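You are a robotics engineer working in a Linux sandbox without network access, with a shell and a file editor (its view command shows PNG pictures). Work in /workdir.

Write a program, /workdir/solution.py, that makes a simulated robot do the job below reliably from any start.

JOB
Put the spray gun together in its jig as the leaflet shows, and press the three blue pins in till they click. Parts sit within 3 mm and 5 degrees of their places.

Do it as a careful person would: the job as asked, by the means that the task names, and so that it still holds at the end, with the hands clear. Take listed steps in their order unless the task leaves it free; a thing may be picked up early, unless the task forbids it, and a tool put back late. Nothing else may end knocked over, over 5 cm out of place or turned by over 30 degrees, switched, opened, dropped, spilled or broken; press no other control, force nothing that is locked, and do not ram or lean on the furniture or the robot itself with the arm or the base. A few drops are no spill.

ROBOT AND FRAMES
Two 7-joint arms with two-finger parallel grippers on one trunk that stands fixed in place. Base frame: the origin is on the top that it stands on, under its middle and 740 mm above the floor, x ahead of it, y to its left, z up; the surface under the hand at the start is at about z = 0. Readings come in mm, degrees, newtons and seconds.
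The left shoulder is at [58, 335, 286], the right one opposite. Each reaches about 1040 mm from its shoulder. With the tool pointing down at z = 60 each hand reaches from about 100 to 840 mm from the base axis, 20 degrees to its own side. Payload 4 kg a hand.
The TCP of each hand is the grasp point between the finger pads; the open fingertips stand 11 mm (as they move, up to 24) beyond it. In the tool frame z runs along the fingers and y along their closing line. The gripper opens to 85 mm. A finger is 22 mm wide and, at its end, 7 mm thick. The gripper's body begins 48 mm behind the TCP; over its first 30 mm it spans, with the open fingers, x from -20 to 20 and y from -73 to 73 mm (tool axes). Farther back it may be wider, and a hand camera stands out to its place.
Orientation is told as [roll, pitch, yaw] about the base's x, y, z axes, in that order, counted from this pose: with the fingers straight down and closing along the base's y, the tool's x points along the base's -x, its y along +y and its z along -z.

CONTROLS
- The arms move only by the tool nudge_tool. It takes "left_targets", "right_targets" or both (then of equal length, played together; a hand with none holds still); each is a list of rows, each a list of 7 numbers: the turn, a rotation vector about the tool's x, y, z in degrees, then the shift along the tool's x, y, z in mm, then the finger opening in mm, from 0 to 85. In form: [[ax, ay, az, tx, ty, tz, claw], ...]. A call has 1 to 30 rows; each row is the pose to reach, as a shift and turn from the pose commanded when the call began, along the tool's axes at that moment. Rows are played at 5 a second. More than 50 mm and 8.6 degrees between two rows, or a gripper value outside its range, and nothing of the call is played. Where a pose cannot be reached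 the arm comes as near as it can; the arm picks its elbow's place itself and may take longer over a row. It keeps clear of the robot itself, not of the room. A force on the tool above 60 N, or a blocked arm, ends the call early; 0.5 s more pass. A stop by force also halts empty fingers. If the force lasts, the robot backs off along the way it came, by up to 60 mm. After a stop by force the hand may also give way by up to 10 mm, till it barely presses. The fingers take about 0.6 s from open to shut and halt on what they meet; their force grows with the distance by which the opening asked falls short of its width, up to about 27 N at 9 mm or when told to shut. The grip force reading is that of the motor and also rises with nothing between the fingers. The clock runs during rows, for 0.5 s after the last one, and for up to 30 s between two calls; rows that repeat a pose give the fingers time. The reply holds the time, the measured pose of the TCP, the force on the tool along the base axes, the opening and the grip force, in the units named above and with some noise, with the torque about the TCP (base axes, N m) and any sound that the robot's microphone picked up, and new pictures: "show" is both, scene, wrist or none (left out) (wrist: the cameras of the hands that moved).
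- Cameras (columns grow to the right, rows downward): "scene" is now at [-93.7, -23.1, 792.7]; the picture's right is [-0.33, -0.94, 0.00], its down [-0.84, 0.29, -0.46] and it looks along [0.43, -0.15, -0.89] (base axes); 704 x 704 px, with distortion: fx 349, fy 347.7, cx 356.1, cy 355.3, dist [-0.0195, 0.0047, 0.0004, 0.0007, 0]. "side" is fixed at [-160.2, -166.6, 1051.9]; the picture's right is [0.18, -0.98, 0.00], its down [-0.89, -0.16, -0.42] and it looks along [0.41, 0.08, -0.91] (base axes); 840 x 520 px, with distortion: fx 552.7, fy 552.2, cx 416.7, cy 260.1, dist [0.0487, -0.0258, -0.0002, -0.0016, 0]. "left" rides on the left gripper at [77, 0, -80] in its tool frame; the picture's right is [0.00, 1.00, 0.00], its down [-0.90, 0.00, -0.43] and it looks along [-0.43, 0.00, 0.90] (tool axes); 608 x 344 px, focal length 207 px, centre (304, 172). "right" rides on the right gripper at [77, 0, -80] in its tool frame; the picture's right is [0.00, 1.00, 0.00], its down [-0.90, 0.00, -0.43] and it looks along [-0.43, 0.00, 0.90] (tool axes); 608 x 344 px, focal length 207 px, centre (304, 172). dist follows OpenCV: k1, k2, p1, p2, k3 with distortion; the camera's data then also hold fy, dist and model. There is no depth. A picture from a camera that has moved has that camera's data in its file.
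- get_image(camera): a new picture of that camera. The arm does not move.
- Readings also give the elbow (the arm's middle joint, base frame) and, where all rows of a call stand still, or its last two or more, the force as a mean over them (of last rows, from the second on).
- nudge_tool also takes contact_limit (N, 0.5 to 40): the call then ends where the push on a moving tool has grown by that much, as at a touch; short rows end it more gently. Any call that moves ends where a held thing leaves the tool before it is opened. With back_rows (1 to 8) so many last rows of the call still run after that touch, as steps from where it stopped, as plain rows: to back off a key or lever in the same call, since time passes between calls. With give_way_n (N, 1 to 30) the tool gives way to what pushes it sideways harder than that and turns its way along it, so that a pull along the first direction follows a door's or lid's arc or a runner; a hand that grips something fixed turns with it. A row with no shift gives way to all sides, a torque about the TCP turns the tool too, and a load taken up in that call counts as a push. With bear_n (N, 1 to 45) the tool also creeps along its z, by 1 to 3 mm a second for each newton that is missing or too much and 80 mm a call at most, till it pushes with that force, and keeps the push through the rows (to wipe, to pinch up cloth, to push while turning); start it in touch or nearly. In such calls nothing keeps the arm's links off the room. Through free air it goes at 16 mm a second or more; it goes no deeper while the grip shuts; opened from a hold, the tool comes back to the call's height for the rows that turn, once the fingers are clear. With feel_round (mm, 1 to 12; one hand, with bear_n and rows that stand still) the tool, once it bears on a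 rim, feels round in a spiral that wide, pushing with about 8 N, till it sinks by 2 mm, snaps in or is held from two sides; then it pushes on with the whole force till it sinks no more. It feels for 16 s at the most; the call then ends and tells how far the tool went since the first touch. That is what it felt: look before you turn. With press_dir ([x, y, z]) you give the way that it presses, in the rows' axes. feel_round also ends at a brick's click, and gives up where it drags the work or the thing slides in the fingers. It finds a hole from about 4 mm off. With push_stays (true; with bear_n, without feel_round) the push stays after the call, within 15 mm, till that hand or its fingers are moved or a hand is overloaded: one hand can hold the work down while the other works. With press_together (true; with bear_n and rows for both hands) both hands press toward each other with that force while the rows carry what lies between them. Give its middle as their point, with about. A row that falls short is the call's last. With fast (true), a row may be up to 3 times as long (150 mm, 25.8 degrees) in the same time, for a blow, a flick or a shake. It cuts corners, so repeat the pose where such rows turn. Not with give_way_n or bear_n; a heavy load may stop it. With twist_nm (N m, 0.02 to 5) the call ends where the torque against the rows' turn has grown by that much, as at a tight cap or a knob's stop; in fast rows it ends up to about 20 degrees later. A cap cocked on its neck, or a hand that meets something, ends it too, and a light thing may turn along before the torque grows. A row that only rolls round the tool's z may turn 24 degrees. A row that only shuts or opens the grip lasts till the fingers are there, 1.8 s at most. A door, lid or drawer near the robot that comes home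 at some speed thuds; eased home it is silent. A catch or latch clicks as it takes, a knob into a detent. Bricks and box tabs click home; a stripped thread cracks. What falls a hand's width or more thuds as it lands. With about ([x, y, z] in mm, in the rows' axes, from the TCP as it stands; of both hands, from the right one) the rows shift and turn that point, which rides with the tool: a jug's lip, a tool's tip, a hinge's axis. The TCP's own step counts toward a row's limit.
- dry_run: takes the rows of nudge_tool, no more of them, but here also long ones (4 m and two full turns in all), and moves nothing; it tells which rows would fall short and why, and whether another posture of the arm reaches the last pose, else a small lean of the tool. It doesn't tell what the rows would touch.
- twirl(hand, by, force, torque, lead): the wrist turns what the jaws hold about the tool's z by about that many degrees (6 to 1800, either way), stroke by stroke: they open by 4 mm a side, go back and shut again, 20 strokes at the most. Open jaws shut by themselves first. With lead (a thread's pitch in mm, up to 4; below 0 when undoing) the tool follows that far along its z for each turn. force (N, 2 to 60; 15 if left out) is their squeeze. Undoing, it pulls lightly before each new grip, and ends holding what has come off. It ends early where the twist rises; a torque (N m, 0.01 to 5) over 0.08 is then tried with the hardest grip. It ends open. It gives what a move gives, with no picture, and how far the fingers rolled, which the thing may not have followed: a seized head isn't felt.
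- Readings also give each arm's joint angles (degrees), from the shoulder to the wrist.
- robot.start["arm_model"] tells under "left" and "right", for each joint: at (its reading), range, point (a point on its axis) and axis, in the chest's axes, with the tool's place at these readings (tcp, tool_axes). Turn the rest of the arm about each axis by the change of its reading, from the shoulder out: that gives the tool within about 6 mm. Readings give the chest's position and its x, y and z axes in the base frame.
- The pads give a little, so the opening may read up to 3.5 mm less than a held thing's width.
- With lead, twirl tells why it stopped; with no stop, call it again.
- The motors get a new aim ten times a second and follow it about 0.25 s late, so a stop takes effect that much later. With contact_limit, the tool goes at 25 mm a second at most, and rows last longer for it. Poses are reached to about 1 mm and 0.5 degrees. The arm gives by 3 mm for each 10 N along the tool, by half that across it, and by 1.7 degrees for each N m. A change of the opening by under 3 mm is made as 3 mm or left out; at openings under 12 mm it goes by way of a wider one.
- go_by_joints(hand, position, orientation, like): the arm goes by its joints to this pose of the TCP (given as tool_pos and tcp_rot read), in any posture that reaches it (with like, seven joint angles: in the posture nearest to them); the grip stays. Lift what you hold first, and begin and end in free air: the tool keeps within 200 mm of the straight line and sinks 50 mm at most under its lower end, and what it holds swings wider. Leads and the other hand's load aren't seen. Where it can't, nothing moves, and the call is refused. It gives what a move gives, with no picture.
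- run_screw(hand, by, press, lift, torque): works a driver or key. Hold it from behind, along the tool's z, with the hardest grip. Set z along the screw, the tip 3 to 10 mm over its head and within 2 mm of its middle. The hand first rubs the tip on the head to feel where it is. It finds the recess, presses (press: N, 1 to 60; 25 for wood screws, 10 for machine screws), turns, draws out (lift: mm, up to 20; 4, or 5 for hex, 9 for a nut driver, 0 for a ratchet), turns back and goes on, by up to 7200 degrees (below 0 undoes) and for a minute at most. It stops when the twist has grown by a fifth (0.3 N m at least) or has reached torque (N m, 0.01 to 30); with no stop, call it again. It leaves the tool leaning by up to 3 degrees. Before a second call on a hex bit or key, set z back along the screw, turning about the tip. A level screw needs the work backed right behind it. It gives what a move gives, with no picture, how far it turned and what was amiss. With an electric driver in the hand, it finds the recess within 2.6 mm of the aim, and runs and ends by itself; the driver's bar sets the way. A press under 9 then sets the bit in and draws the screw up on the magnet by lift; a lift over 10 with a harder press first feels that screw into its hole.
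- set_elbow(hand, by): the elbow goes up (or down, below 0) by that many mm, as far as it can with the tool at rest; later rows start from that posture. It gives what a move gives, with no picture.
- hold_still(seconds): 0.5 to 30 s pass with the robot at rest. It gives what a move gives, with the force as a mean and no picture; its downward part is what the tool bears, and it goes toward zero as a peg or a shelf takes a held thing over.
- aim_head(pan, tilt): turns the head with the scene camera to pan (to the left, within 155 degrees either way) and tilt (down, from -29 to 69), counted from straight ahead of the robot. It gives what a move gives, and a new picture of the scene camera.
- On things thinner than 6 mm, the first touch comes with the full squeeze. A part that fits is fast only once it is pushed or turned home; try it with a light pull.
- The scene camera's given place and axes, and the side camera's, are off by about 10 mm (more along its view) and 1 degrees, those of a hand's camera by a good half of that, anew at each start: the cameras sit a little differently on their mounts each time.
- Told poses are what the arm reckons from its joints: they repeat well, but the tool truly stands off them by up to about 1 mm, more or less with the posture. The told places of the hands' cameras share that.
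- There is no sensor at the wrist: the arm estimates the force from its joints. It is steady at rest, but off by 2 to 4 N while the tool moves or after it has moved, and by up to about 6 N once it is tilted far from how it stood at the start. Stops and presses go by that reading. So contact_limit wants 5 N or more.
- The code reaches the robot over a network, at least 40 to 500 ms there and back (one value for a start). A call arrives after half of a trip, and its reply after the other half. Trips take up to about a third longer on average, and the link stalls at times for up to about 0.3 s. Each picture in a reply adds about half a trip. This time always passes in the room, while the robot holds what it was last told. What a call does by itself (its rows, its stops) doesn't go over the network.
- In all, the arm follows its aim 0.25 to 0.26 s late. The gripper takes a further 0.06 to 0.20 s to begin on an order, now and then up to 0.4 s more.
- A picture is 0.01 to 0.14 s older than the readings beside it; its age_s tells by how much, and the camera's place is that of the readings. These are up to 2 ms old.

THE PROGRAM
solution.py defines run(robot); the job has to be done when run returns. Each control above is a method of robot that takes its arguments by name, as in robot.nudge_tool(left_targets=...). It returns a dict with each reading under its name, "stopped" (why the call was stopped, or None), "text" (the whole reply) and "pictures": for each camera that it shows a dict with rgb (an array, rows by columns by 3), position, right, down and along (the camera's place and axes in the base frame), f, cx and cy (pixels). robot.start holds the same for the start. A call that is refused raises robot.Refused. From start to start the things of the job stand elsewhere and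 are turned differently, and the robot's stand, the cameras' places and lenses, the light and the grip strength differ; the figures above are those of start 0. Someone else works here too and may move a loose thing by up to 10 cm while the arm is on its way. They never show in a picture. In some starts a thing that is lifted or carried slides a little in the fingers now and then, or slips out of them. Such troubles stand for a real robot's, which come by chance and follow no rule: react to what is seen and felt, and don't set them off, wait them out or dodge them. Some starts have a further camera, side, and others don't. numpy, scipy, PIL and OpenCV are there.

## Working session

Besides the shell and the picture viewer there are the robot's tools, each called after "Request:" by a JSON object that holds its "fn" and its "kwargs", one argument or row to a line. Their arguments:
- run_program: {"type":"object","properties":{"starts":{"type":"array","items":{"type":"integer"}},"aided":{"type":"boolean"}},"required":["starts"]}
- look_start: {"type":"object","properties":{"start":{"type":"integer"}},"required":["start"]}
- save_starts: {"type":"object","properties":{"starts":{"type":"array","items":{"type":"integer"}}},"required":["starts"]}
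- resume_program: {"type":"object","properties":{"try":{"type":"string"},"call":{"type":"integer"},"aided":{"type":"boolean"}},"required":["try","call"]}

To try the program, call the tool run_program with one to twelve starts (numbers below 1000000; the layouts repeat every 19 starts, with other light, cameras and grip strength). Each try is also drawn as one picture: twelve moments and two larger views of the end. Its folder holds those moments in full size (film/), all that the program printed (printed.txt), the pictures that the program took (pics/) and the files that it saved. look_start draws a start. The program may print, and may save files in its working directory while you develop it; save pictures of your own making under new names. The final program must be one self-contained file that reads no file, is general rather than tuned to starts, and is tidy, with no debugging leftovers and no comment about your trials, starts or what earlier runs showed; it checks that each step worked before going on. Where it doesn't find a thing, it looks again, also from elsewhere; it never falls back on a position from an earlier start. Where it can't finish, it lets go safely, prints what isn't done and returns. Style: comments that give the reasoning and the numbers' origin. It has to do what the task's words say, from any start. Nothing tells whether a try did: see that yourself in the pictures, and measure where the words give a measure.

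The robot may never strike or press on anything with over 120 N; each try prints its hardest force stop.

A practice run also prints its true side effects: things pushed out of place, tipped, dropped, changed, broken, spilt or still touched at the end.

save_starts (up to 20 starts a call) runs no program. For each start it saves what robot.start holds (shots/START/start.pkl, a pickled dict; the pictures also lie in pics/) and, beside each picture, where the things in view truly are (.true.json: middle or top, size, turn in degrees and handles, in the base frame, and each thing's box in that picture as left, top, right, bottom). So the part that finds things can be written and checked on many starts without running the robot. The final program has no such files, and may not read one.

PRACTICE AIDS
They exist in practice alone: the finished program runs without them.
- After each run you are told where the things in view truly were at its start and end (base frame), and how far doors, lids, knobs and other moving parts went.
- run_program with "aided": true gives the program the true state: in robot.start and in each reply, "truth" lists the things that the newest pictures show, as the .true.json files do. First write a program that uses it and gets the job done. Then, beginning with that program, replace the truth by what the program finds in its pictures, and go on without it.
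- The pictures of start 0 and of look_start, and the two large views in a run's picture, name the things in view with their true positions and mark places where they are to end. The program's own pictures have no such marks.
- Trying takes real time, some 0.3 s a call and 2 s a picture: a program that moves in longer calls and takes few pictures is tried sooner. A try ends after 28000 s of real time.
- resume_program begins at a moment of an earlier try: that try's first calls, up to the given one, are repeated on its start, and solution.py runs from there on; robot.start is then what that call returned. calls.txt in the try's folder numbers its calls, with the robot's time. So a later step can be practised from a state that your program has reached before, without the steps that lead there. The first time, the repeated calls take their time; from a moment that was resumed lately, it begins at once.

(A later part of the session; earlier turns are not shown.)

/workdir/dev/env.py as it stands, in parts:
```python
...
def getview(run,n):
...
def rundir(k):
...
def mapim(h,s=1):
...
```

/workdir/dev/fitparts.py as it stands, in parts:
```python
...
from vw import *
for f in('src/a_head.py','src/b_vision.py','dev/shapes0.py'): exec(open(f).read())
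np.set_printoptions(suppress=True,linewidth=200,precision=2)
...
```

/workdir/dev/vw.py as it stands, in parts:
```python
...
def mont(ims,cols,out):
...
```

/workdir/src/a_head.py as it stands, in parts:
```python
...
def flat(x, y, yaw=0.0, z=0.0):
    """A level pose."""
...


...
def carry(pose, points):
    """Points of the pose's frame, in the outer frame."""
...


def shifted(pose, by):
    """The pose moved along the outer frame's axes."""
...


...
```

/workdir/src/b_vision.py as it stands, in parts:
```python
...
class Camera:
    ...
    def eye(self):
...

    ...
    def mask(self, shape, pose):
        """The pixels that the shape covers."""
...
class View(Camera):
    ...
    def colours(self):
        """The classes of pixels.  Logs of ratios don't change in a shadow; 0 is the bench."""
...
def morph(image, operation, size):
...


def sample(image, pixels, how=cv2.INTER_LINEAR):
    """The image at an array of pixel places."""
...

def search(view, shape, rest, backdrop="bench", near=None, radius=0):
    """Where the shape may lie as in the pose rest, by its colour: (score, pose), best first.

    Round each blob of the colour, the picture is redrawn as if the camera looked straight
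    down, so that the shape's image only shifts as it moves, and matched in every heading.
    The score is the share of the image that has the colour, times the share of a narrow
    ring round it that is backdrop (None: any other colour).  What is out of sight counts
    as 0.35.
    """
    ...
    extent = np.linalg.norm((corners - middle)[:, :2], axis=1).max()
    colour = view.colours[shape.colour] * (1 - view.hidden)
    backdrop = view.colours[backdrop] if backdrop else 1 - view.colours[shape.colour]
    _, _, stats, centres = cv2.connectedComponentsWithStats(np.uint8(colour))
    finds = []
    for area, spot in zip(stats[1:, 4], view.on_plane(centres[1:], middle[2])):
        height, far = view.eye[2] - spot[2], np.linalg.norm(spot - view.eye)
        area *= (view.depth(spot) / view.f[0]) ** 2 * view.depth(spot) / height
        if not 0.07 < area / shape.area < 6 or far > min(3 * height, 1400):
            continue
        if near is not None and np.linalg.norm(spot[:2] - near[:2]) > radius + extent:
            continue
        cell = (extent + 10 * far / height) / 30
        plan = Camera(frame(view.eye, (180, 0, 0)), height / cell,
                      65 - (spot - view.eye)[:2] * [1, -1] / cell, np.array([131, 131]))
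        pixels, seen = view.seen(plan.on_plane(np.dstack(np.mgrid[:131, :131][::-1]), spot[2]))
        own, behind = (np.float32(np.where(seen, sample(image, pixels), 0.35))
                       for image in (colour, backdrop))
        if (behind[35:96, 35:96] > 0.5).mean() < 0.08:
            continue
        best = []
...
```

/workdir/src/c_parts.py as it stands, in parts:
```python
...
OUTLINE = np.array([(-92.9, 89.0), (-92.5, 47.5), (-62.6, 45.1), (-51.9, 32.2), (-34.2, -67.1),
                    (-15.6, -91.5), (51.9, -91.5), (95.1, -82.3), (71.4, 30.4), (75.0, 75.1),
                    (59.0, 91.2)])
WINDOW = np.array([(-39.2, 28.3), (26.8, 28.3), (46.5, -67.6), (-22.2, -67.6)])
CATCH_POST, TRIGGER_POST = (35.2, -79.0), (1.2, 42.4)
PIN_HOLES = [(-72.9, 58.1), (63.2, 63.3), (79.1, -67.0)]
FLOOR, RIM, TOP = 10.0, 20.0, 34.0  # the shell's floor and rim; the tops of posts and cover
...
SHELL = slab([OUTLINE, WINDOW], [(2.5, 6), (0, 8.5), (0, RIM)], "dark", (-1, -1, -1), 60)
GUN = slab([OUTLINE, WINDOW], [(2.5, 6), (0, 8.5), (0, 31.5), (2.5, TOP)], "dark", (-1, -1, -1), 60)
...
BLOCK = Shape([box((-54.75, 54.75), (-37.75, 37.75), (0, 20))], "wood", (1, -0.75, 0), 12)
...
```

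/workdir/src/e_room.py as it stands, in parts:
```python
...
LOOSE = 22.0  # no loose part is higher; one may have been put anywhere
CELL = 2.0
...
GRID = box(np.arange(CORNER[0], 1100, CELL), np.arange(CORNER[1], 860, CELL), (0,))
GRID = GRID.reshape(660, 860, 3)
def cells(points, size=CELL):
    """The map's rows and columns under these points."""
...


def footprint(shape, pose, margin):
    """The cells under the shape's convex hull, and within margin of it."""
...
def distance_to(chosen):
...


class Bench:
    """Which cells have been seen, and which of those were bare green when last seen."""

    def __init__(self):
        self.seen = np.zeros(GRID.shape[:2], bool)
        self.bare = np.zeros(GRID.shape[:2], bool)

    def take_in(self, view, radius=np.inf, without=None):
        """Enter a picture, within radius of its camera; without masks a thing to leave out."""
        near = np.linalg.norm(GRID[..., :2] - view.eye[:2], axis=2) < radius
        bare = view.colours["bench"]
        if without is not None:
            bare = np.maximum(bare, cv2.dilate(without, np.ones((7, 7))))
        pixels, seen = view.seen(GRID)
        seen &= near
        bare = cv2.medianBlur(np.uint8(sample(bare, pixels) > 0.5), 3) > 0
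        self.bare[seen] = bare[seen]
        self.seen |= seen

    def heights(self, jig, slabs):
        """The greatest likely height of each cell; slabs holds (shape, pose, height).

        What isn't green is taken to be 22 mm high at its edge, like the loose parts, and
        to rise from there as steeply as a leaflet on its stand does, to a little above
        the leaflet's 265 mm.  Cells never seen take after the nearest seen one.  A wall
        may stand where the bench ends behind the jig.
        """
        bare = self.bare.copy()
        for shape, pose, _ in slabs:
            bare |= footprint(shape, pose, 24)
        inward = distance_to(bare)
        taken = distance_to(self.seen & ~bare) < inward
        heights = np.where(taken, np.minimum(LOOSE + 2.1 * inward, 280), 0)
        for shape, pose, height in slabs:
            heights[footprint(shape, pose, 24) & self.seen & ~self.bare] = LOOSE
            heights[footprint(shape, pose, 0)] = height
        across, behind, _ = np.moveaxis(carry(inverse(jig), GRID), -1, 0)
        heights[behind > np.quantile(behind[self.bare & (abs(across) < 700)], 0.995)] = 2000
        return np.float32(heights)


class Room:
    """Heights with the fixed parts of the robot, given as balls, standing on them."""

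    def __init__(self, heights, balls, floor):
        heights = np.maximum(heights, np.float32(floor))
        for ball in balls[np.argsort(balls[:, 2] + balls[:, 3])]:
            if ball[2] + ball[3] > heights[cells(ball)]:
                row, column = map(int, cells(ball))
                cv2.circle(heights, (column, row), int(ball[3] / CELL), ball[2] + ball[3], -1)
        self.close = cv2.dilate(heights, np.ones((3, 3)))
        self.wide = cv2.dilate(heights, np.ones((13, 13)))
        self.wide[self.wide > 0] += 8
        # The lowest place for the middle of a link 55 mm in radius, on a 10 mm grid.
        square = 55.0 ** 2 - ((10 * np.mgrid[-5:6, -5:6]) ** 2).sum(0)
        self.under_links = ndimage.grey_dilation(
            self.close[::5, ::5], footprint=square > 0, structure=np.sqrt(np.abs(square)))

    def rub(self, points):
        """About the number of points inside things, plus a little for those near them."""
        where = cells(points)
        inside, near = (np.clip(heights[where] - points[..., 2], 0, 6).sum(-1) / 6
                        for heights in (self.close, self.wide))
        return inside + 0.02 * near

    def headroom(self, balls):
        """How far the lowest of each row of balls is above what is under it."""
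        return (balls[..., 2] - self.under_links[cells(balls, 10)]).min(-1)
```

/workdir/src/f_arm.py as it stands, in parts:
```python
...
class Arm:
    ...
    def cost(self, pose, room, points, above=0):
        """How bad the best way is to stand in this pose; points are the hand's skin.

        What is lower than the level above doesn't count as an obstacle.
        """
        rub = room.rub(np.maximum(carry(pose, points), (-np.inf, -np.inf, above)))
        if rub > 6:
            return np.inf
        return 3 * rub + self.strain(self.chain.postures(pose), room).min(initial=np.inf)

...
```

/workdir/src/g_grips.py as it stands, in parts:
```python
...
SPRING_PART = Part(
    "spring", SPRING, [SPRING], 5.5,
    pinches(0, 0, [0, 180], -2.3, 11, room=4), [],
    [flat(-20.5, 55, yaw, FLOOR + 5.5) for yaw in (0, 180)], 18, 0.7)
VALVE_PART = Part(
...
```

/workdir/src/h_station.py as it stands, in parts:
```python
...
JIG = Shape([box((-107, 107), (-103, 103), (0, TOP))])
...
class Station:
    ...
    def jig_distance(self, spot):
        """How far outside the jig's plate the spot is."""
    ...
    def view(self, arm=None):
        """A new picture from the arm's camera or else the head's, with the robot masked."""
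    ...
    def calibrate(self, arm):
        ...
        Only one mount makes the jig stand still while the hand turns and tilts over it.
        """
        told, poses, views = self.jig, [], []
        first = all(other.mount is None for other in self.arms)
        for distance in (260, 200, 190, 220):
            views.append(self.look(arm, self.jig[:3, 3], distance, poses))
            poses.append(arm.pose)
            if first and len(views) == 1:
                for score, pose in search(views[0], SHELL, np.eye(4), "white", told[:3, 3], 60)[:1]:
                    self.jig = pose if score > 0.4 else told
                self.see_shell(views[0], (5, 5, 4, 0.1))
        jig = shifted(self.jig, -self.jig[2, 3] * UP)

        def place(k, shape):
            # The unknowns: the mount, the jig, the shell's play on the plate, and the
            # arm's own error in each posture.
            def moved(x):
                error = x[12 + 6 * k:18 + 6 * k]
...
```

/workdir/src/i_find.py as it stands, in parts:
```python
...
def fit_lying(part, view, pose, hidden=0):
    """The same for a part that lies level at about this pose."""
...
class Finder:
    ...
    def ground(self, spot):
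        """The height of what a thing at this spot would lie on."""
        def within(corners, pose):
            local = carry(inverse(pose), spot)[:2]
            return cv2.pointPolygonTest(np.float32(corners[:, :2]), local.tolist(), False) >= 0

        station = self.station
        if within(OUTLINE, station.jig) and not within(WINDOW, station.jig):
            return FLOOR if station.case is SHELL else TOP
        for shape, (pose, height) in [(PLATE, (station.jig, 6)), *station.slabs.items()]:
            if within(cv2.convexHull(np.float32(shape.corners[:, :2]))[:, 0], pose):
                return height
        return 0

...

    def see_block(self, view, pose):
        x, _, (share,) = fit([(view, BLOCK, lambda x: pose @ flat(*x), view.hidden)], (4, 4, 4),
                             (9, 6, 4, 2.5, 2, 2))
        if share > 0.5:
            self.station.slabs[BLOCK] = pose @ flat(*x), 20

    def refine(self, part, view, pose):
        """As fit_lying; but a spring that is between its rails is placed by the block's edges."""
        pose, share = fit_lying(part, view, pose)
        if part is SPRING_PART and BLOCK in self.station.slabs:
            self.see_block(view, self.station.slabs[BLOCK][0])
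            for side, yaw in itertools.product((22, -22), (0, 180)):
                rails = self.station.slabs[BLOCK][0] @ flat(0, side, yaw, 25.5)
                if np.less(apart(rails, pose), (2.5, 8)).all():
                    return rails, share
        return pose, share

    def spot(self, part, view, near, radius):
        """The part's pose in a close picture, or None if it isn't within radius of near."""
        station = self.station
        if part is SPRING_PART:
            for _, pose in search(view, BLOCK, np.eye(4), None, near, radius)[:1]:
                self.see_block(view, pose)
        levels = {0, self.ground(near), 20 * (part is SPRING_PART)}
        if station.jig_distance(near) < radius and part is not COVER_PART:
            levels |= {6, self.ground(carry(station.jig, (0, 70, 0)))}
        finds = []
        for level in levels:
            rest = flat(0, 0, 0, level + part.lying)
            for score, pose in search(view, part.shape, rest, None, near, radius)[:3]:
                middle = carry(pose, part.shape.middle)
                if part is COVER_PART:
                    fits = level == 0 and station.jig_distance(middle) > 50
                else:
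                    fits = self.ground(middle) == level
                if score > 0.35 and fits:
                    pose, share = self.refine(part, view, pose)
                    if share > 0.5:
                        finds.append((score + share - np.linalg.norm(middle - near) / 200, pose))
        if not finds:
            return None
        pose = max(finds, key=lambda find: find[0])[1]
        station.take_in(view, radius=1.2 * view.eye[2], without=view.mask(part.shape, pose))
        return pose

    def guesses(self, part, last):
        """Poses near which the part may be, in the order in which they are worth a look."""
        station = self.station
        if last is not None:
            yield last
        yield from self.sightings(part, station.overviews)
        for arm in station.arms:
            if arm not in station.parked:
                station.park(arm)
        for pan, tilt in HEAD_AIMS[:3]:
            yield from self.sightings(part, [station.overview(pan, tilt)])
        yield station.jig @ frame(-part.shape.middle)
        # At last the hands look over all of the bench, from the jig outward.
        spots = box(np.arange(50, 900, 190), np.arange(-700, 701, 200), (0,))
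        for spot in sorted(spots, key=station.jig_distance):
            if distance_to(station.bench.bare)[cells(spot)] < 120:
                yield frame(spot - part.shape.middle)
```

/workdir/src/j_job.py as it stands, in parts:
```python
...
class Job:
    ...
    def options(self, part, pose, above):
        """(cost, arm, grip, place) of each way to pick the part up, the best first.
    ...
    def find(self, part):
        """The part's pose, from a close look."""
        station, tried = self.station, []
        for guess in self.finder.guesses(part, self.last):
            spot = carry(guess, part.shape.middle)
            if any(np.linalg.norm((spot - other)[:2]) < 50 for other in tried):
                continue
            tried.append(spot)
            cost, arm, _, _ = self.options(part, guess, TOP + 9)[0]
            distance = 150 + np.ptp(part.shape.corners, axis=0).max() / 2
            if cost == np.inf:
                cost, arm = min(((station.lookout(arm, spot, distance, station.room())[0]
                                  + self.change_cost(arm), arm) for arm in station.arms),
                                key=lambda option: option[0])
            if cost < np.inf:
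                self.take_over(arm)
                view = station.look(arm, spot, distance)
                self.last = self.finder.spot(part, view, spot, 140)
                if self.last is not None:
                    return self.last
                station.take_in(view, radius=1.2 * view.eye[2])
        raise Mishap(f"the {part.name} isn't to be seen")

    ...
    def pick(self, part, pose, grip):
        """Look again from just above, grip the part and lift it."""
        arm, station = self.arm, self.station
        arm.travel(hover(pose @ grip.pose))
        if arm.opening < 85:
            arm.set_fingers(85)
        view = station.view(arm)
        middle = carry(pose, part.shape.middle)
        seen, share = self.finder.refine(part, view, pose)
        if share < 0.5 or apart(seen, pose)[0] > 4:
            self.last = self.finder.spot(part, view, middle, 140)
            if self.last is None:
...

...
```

View /workdir/tmp/a.png

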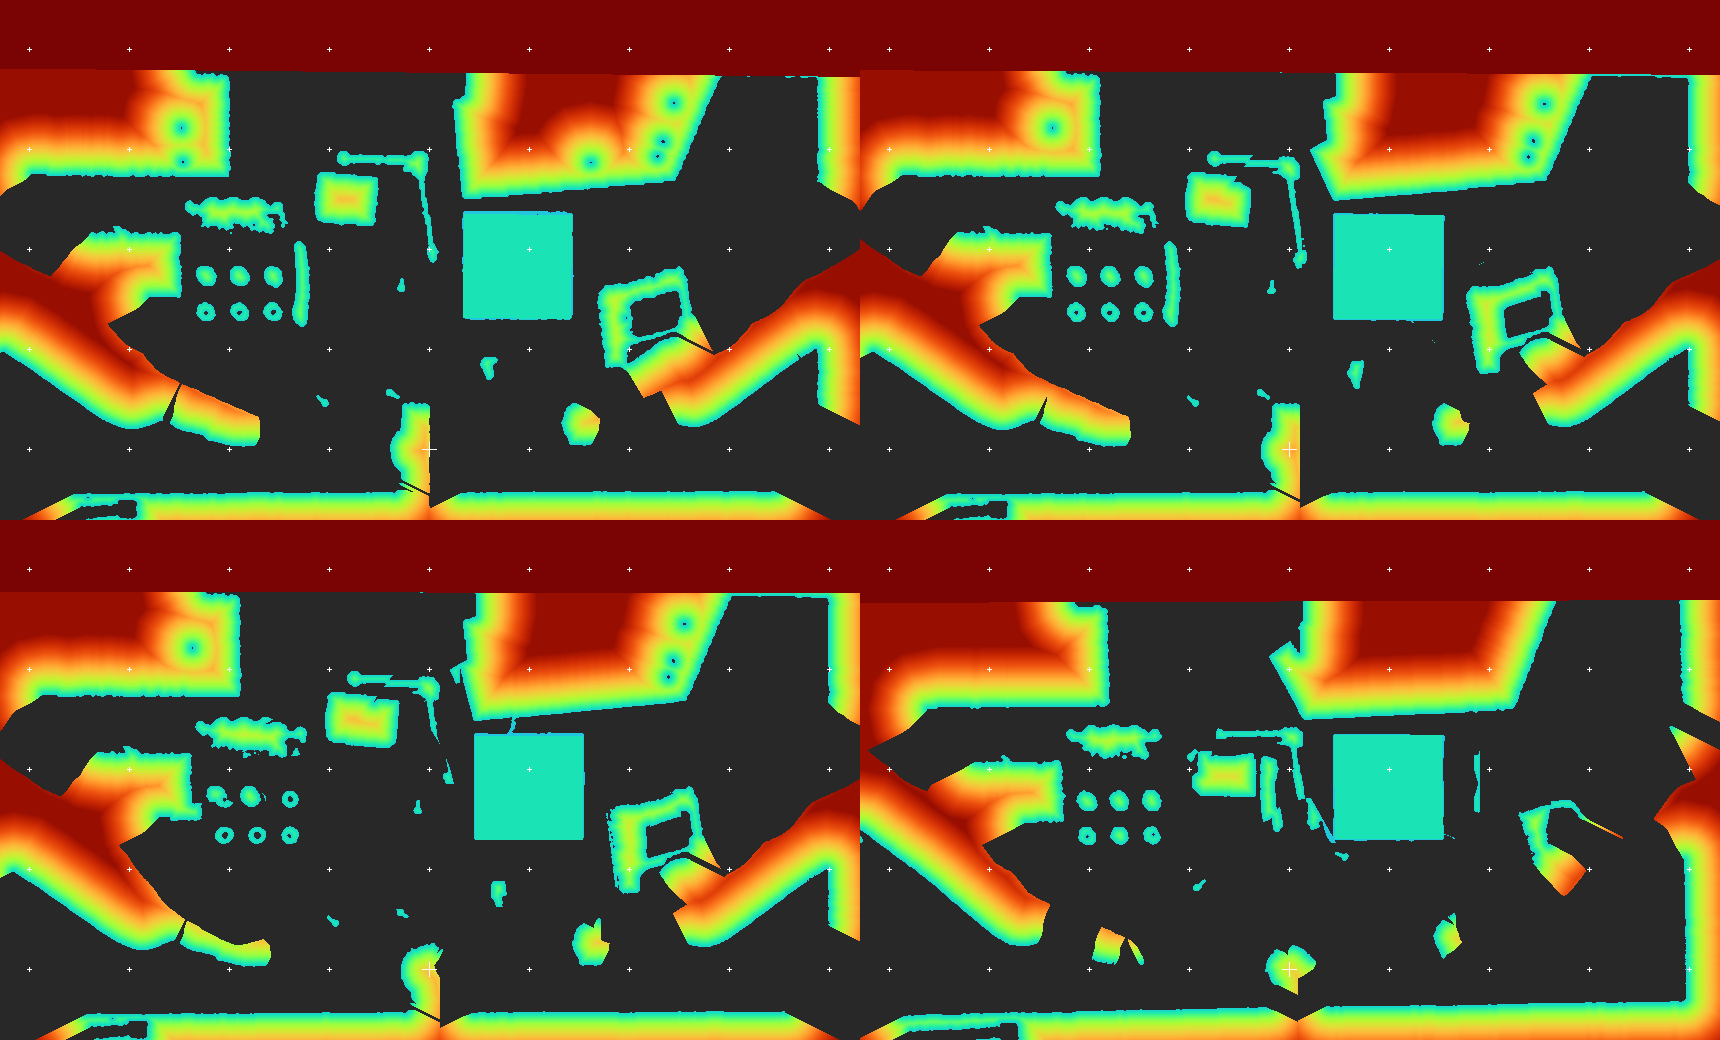

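```bash
cd /workdir && python3 - <<'EOF'
def sub(f,a,b,n=1):
    s=open(f).read(); assert a in s,(f,a); open(f,'w').write(s.replace(a,b,n))
s=open('src/e_room.py').read()
i=s.index('class Bench'); j=s.index('class Room')
s=s[:i]+'''class Bench:
    """Which cells have been seen, which were green when last seen, and which ever were.

    A picture also shows as taken the cells that lie behind a thing.  So only cells that
    were never green can hold something tall; on the others a loose part may lie.
    """

    def __init__(self):
        self.seen, self.bare, self.low = np.zeros((3, *GRID.shape[:2]), bool)

    def take_in(self, view, radius=np.inf, without=None):
        """Enter a picture, within radius of its camera; without masks a thing to leave out."""
        green = view.colours["bench"]
        if without is not None:
            green = np.maximum(green, cv2.dilate(without, np.ones((7, 7))))
        near = np.linalg.norm(GRID[..., :2] - view.eye[:2], axis=2) < radius
        window = np.ix_(near.any(1), near.any(0))
        pixels, seen = view.seen(GRID[window])
        bare = cv2.medianBlur(np.uint8(sample(green, pixels) > 0.5), 3) > 0
        # The robot's mask is rough: what isn't green just beside it may be the robot too.
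        seen &= near[window] & (bare | (sample(cv2.dilate(view.hidden, np.ones((41, 41))), pixels) == 0))
        self.bare[window] = np.where(seen, bare, self.bare[window])
        self.low[window] |= seen & bare
        self.seen[window] |= seen

    def heights(self, jig, slabs):
        """The greatest likely height of each cell; slabs holds (shape, pose, height).

        A thing is taken to be as high as a loose part at its edge, and to rise from there
        by 2.1 in 1, as a leaflet on its stand does, to a little above the leaflet's 265 mm.
        What is over 100 mm wide rises from its front edge alone: a leaflet's sides are
        sheer.  Cells never seen take after the nearest seen one.  A wall may stand where
        the bench ends behind the jig.
        """
        low = morph(self.low, cv2.MORPH_OPEN, 7) > 0  # a print has green specks
        for shape, pose, _ in slabs:
            low |= footprint(shape, pose, 24)
        inward = distance_to(low)
        tall = distance_to(self.seen & ~low) < inward
        wide = cv2.morphologyEx(np.uint8(tall), cv2.MORPH_OPEN, np.ones((51, 51)))
        run, depth = wide.copy(), np.zeros_like(inward)
        for step in range(4, 128, 4):
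            shift = np.c_[np.eye(2), step / CELL * jig[1::-1, 1]]
            run &= cv2.warpAffine(wide, shift, wide.shape[::-1], flags=cv2.INTER_NEAREST)
            depth += 4 * run
        heights = np.where(tall, np.minimum(LOOSE + 2.1 * np.maximum(inward, depth), 280), 0)
        heights = np.where(self.bare, 0, np.maximum(heights, LOOSE * self.seen))
        for shape, pose, height in slabs:
            heights[footprint(shape, pose, 0)] = height
        across, behind = np.moveaxis((GRID[..., :2] - jig[:2, 3]) @ jig[:2, :2], -1, 0)
        heights[behind > np.quantile(behind[low & (abs(across) < 700)], 0.995)] = 2000
        return np.float32(np.where(tall & self.bare, cv2.dilate(heights, np.ones((9, 9))), heights))


'''+s[j:]
s=s.replace('''        """About the number of points inside things, plus a little for those near them."""
        where = cells(points)
        inside, near = (np.clip(heights[where] - points[..., 2], 0, 6).sum(-1) / 6
                        for heights in (self.close, self.wide))
''','''        """About the number of points inside things, plus a little for those near them.

        A loose part may be brushed aside; points that meet anything higher count fivefold.
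        """
        where, z = cells(points), points[..., 2]
        inside, near = ((np.clip(heights[where] - z, 0, 6) * np.where(z > 30, 5, 1)).sum(-1) / 6
                        for heights in (self.close, self.wide))
''').replace("return inside + 0.02 * near","return inside + 0.01 * near")
open('src/e_room.py','w').write(s)
sub('src/f_arm.py','if rub > 6:','if rub > 20:')
sub('src/f_arm.py','return 3 * rub +','return 2 * rub +')
sub('src/g_grips.py','[flat(-20.5, 55, yaw, FLOOR + 5.5) for yaw in (0, 180)], 18, 0.7)','[flat(-19.8, 55, yaw, RIM) for yaw in (0, 180)], 15, 0.8)')
# search: accept function
sub('src/b_vision.py','backdrop="bench", near=None, radius=0):','backdrop="bench", wanted=lambda spot: True):')
sub('src/b_vision.py','''        if not 0.07 < area / shape.area < 6 or far > min(3 * height, 1400):
            continue
        if near is not None and np.linalg.norm(spot[:2] - near[:2]) > radius + extent:
            continue
''','''        if not 0.07 < area / shape.area < 6 or far > min(3 * height, 1400) or not wanted(spot):
            continue
''')
sub('src/h_station.py','''search(views[0], SHELL, np.eye(4), "white", told[:3, 3], 60)[:1]''','''search(views[0], SHELL, np.eye(4), "white",
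                                          lambda spot: self.jig_distance(spot) < 0)[:1]''')
s=open('src/i_find.py').read()
i=s.index('    def see_block'); j=s.index('    def guesses')
s=s[:i]+'''    def spot(self, part, view, near, radius):
        """The part's pose in a close picture, or None if it isn't within radius of near."""
        station, size = self.station, np.ptp(part.shape.corners, axis=0).max()

        def close(spot):
            return np.linalg.norm((spot - near)[:2]) < radius + size / 2

        if part is SPRING_PART:
            for score, pose in search(view, BLOCK, np.eye(4), None, close)[:1]:
                if score > 0.5:
                    station.slabs[BLOCK] = pose, 20
        finds = []
        # A long part can only lie flat on the bench.
        for level in (0, 6, FLOOR, 14.5, 20, TOP) if size < 100 else (0,):
            def wanted(spot):
                return close(spot) and (size > 100 or self.ground(spot) == level)

            rest = flat(0, 0, 0, level + part.lying)
            for score, pose in search(view, part.shape, rest, None, wanted)[:3]:
                middle = carry(pose, part.shape.middle)
                if score > 0.35 and self.ground(middle) == level:
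                    pose, share = fit_lying(part, view, pose)
                    if share > 0.5:
                        finds.append((score + share - np.linalg.norm(middle - near) / 200, pose))
        if not finds:
            return None
        pose = max(finds, key=lambda find: find[0])[1]
        station.take_in(view, radius=1.2 * view.eye[2], without=view.mask(part.shape, pose))
        return pose

'''+s[j:]
s=s.replace('''        if within(OUTLINE, station.jig) and not within(WINDOW, station.jig):
            return FLOOR if station.case is SHELL else TOP
''','''        if within(OUTLINE, station.jig) and not within(WINDOW, station.jig):
            return TOP if station.case is GUN else 14.5 if within(POCKET, station.jig) else FLOOR
''')
open('src/i_find.py','w').write(s)
sub('src/c_parts.py','CATCH_POST, TRIGGER_POST','POCKET = np.array([(-33.2, 48.7), (-8.3, 48.7), (-8.3, 61.5), (-33.2, 61.5)])  # 14.5 high\nCATCH_POST, TRIGGER_POST')
sub('src/j_job.py','self.finder.refine(part, view, pose)','fit_lying(part, view, pose)')
sub('src/j_job.py','self.options(part, guess, TOP + 9)','self.options(part, guess, 120)')
EOF
cat > dev/t_map.py <<'EOF'
exec(open('dev/env.py').read())
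ims=[]
for r,ns in (('8_0',(2,)),('8_0',(2,5,7,9,11,13)),('8_1',(2,5,7,9,11)),('7',(2,5,7,9,11,13,18,21,23,25,39,57,61,63,65))):
    b=Bench(); R=rundir(r)
    for n in ns:
        v=getview(R,n); t=time.time()
        if v.d['tool'] is None:
            if n==2 and len(ns)>1: v.pose=shifted(v.pose,(-1,-20,0))
            b.take_in(v)
        else: b.take_in(v,radius=1.3*v.eye[2])
        t1=time.time()-t
    jig=flat(365,-197.5,-90); t=time.time(); h=b.heights(jig,[(JIG,jig,TOP)]); print(t1,time.time()-t); ims.append(mapim(h))
mont(ims,2,'tmp/a.png')
EOF
python3 dev/t_map.py
```

```text
0.44529080390930176 0.11379241943359375
0.08726310729980469 0.1405787467956543
0.07754325866699219 0.10789966583251953
0.40939784049987793 0.10859274864196777
```

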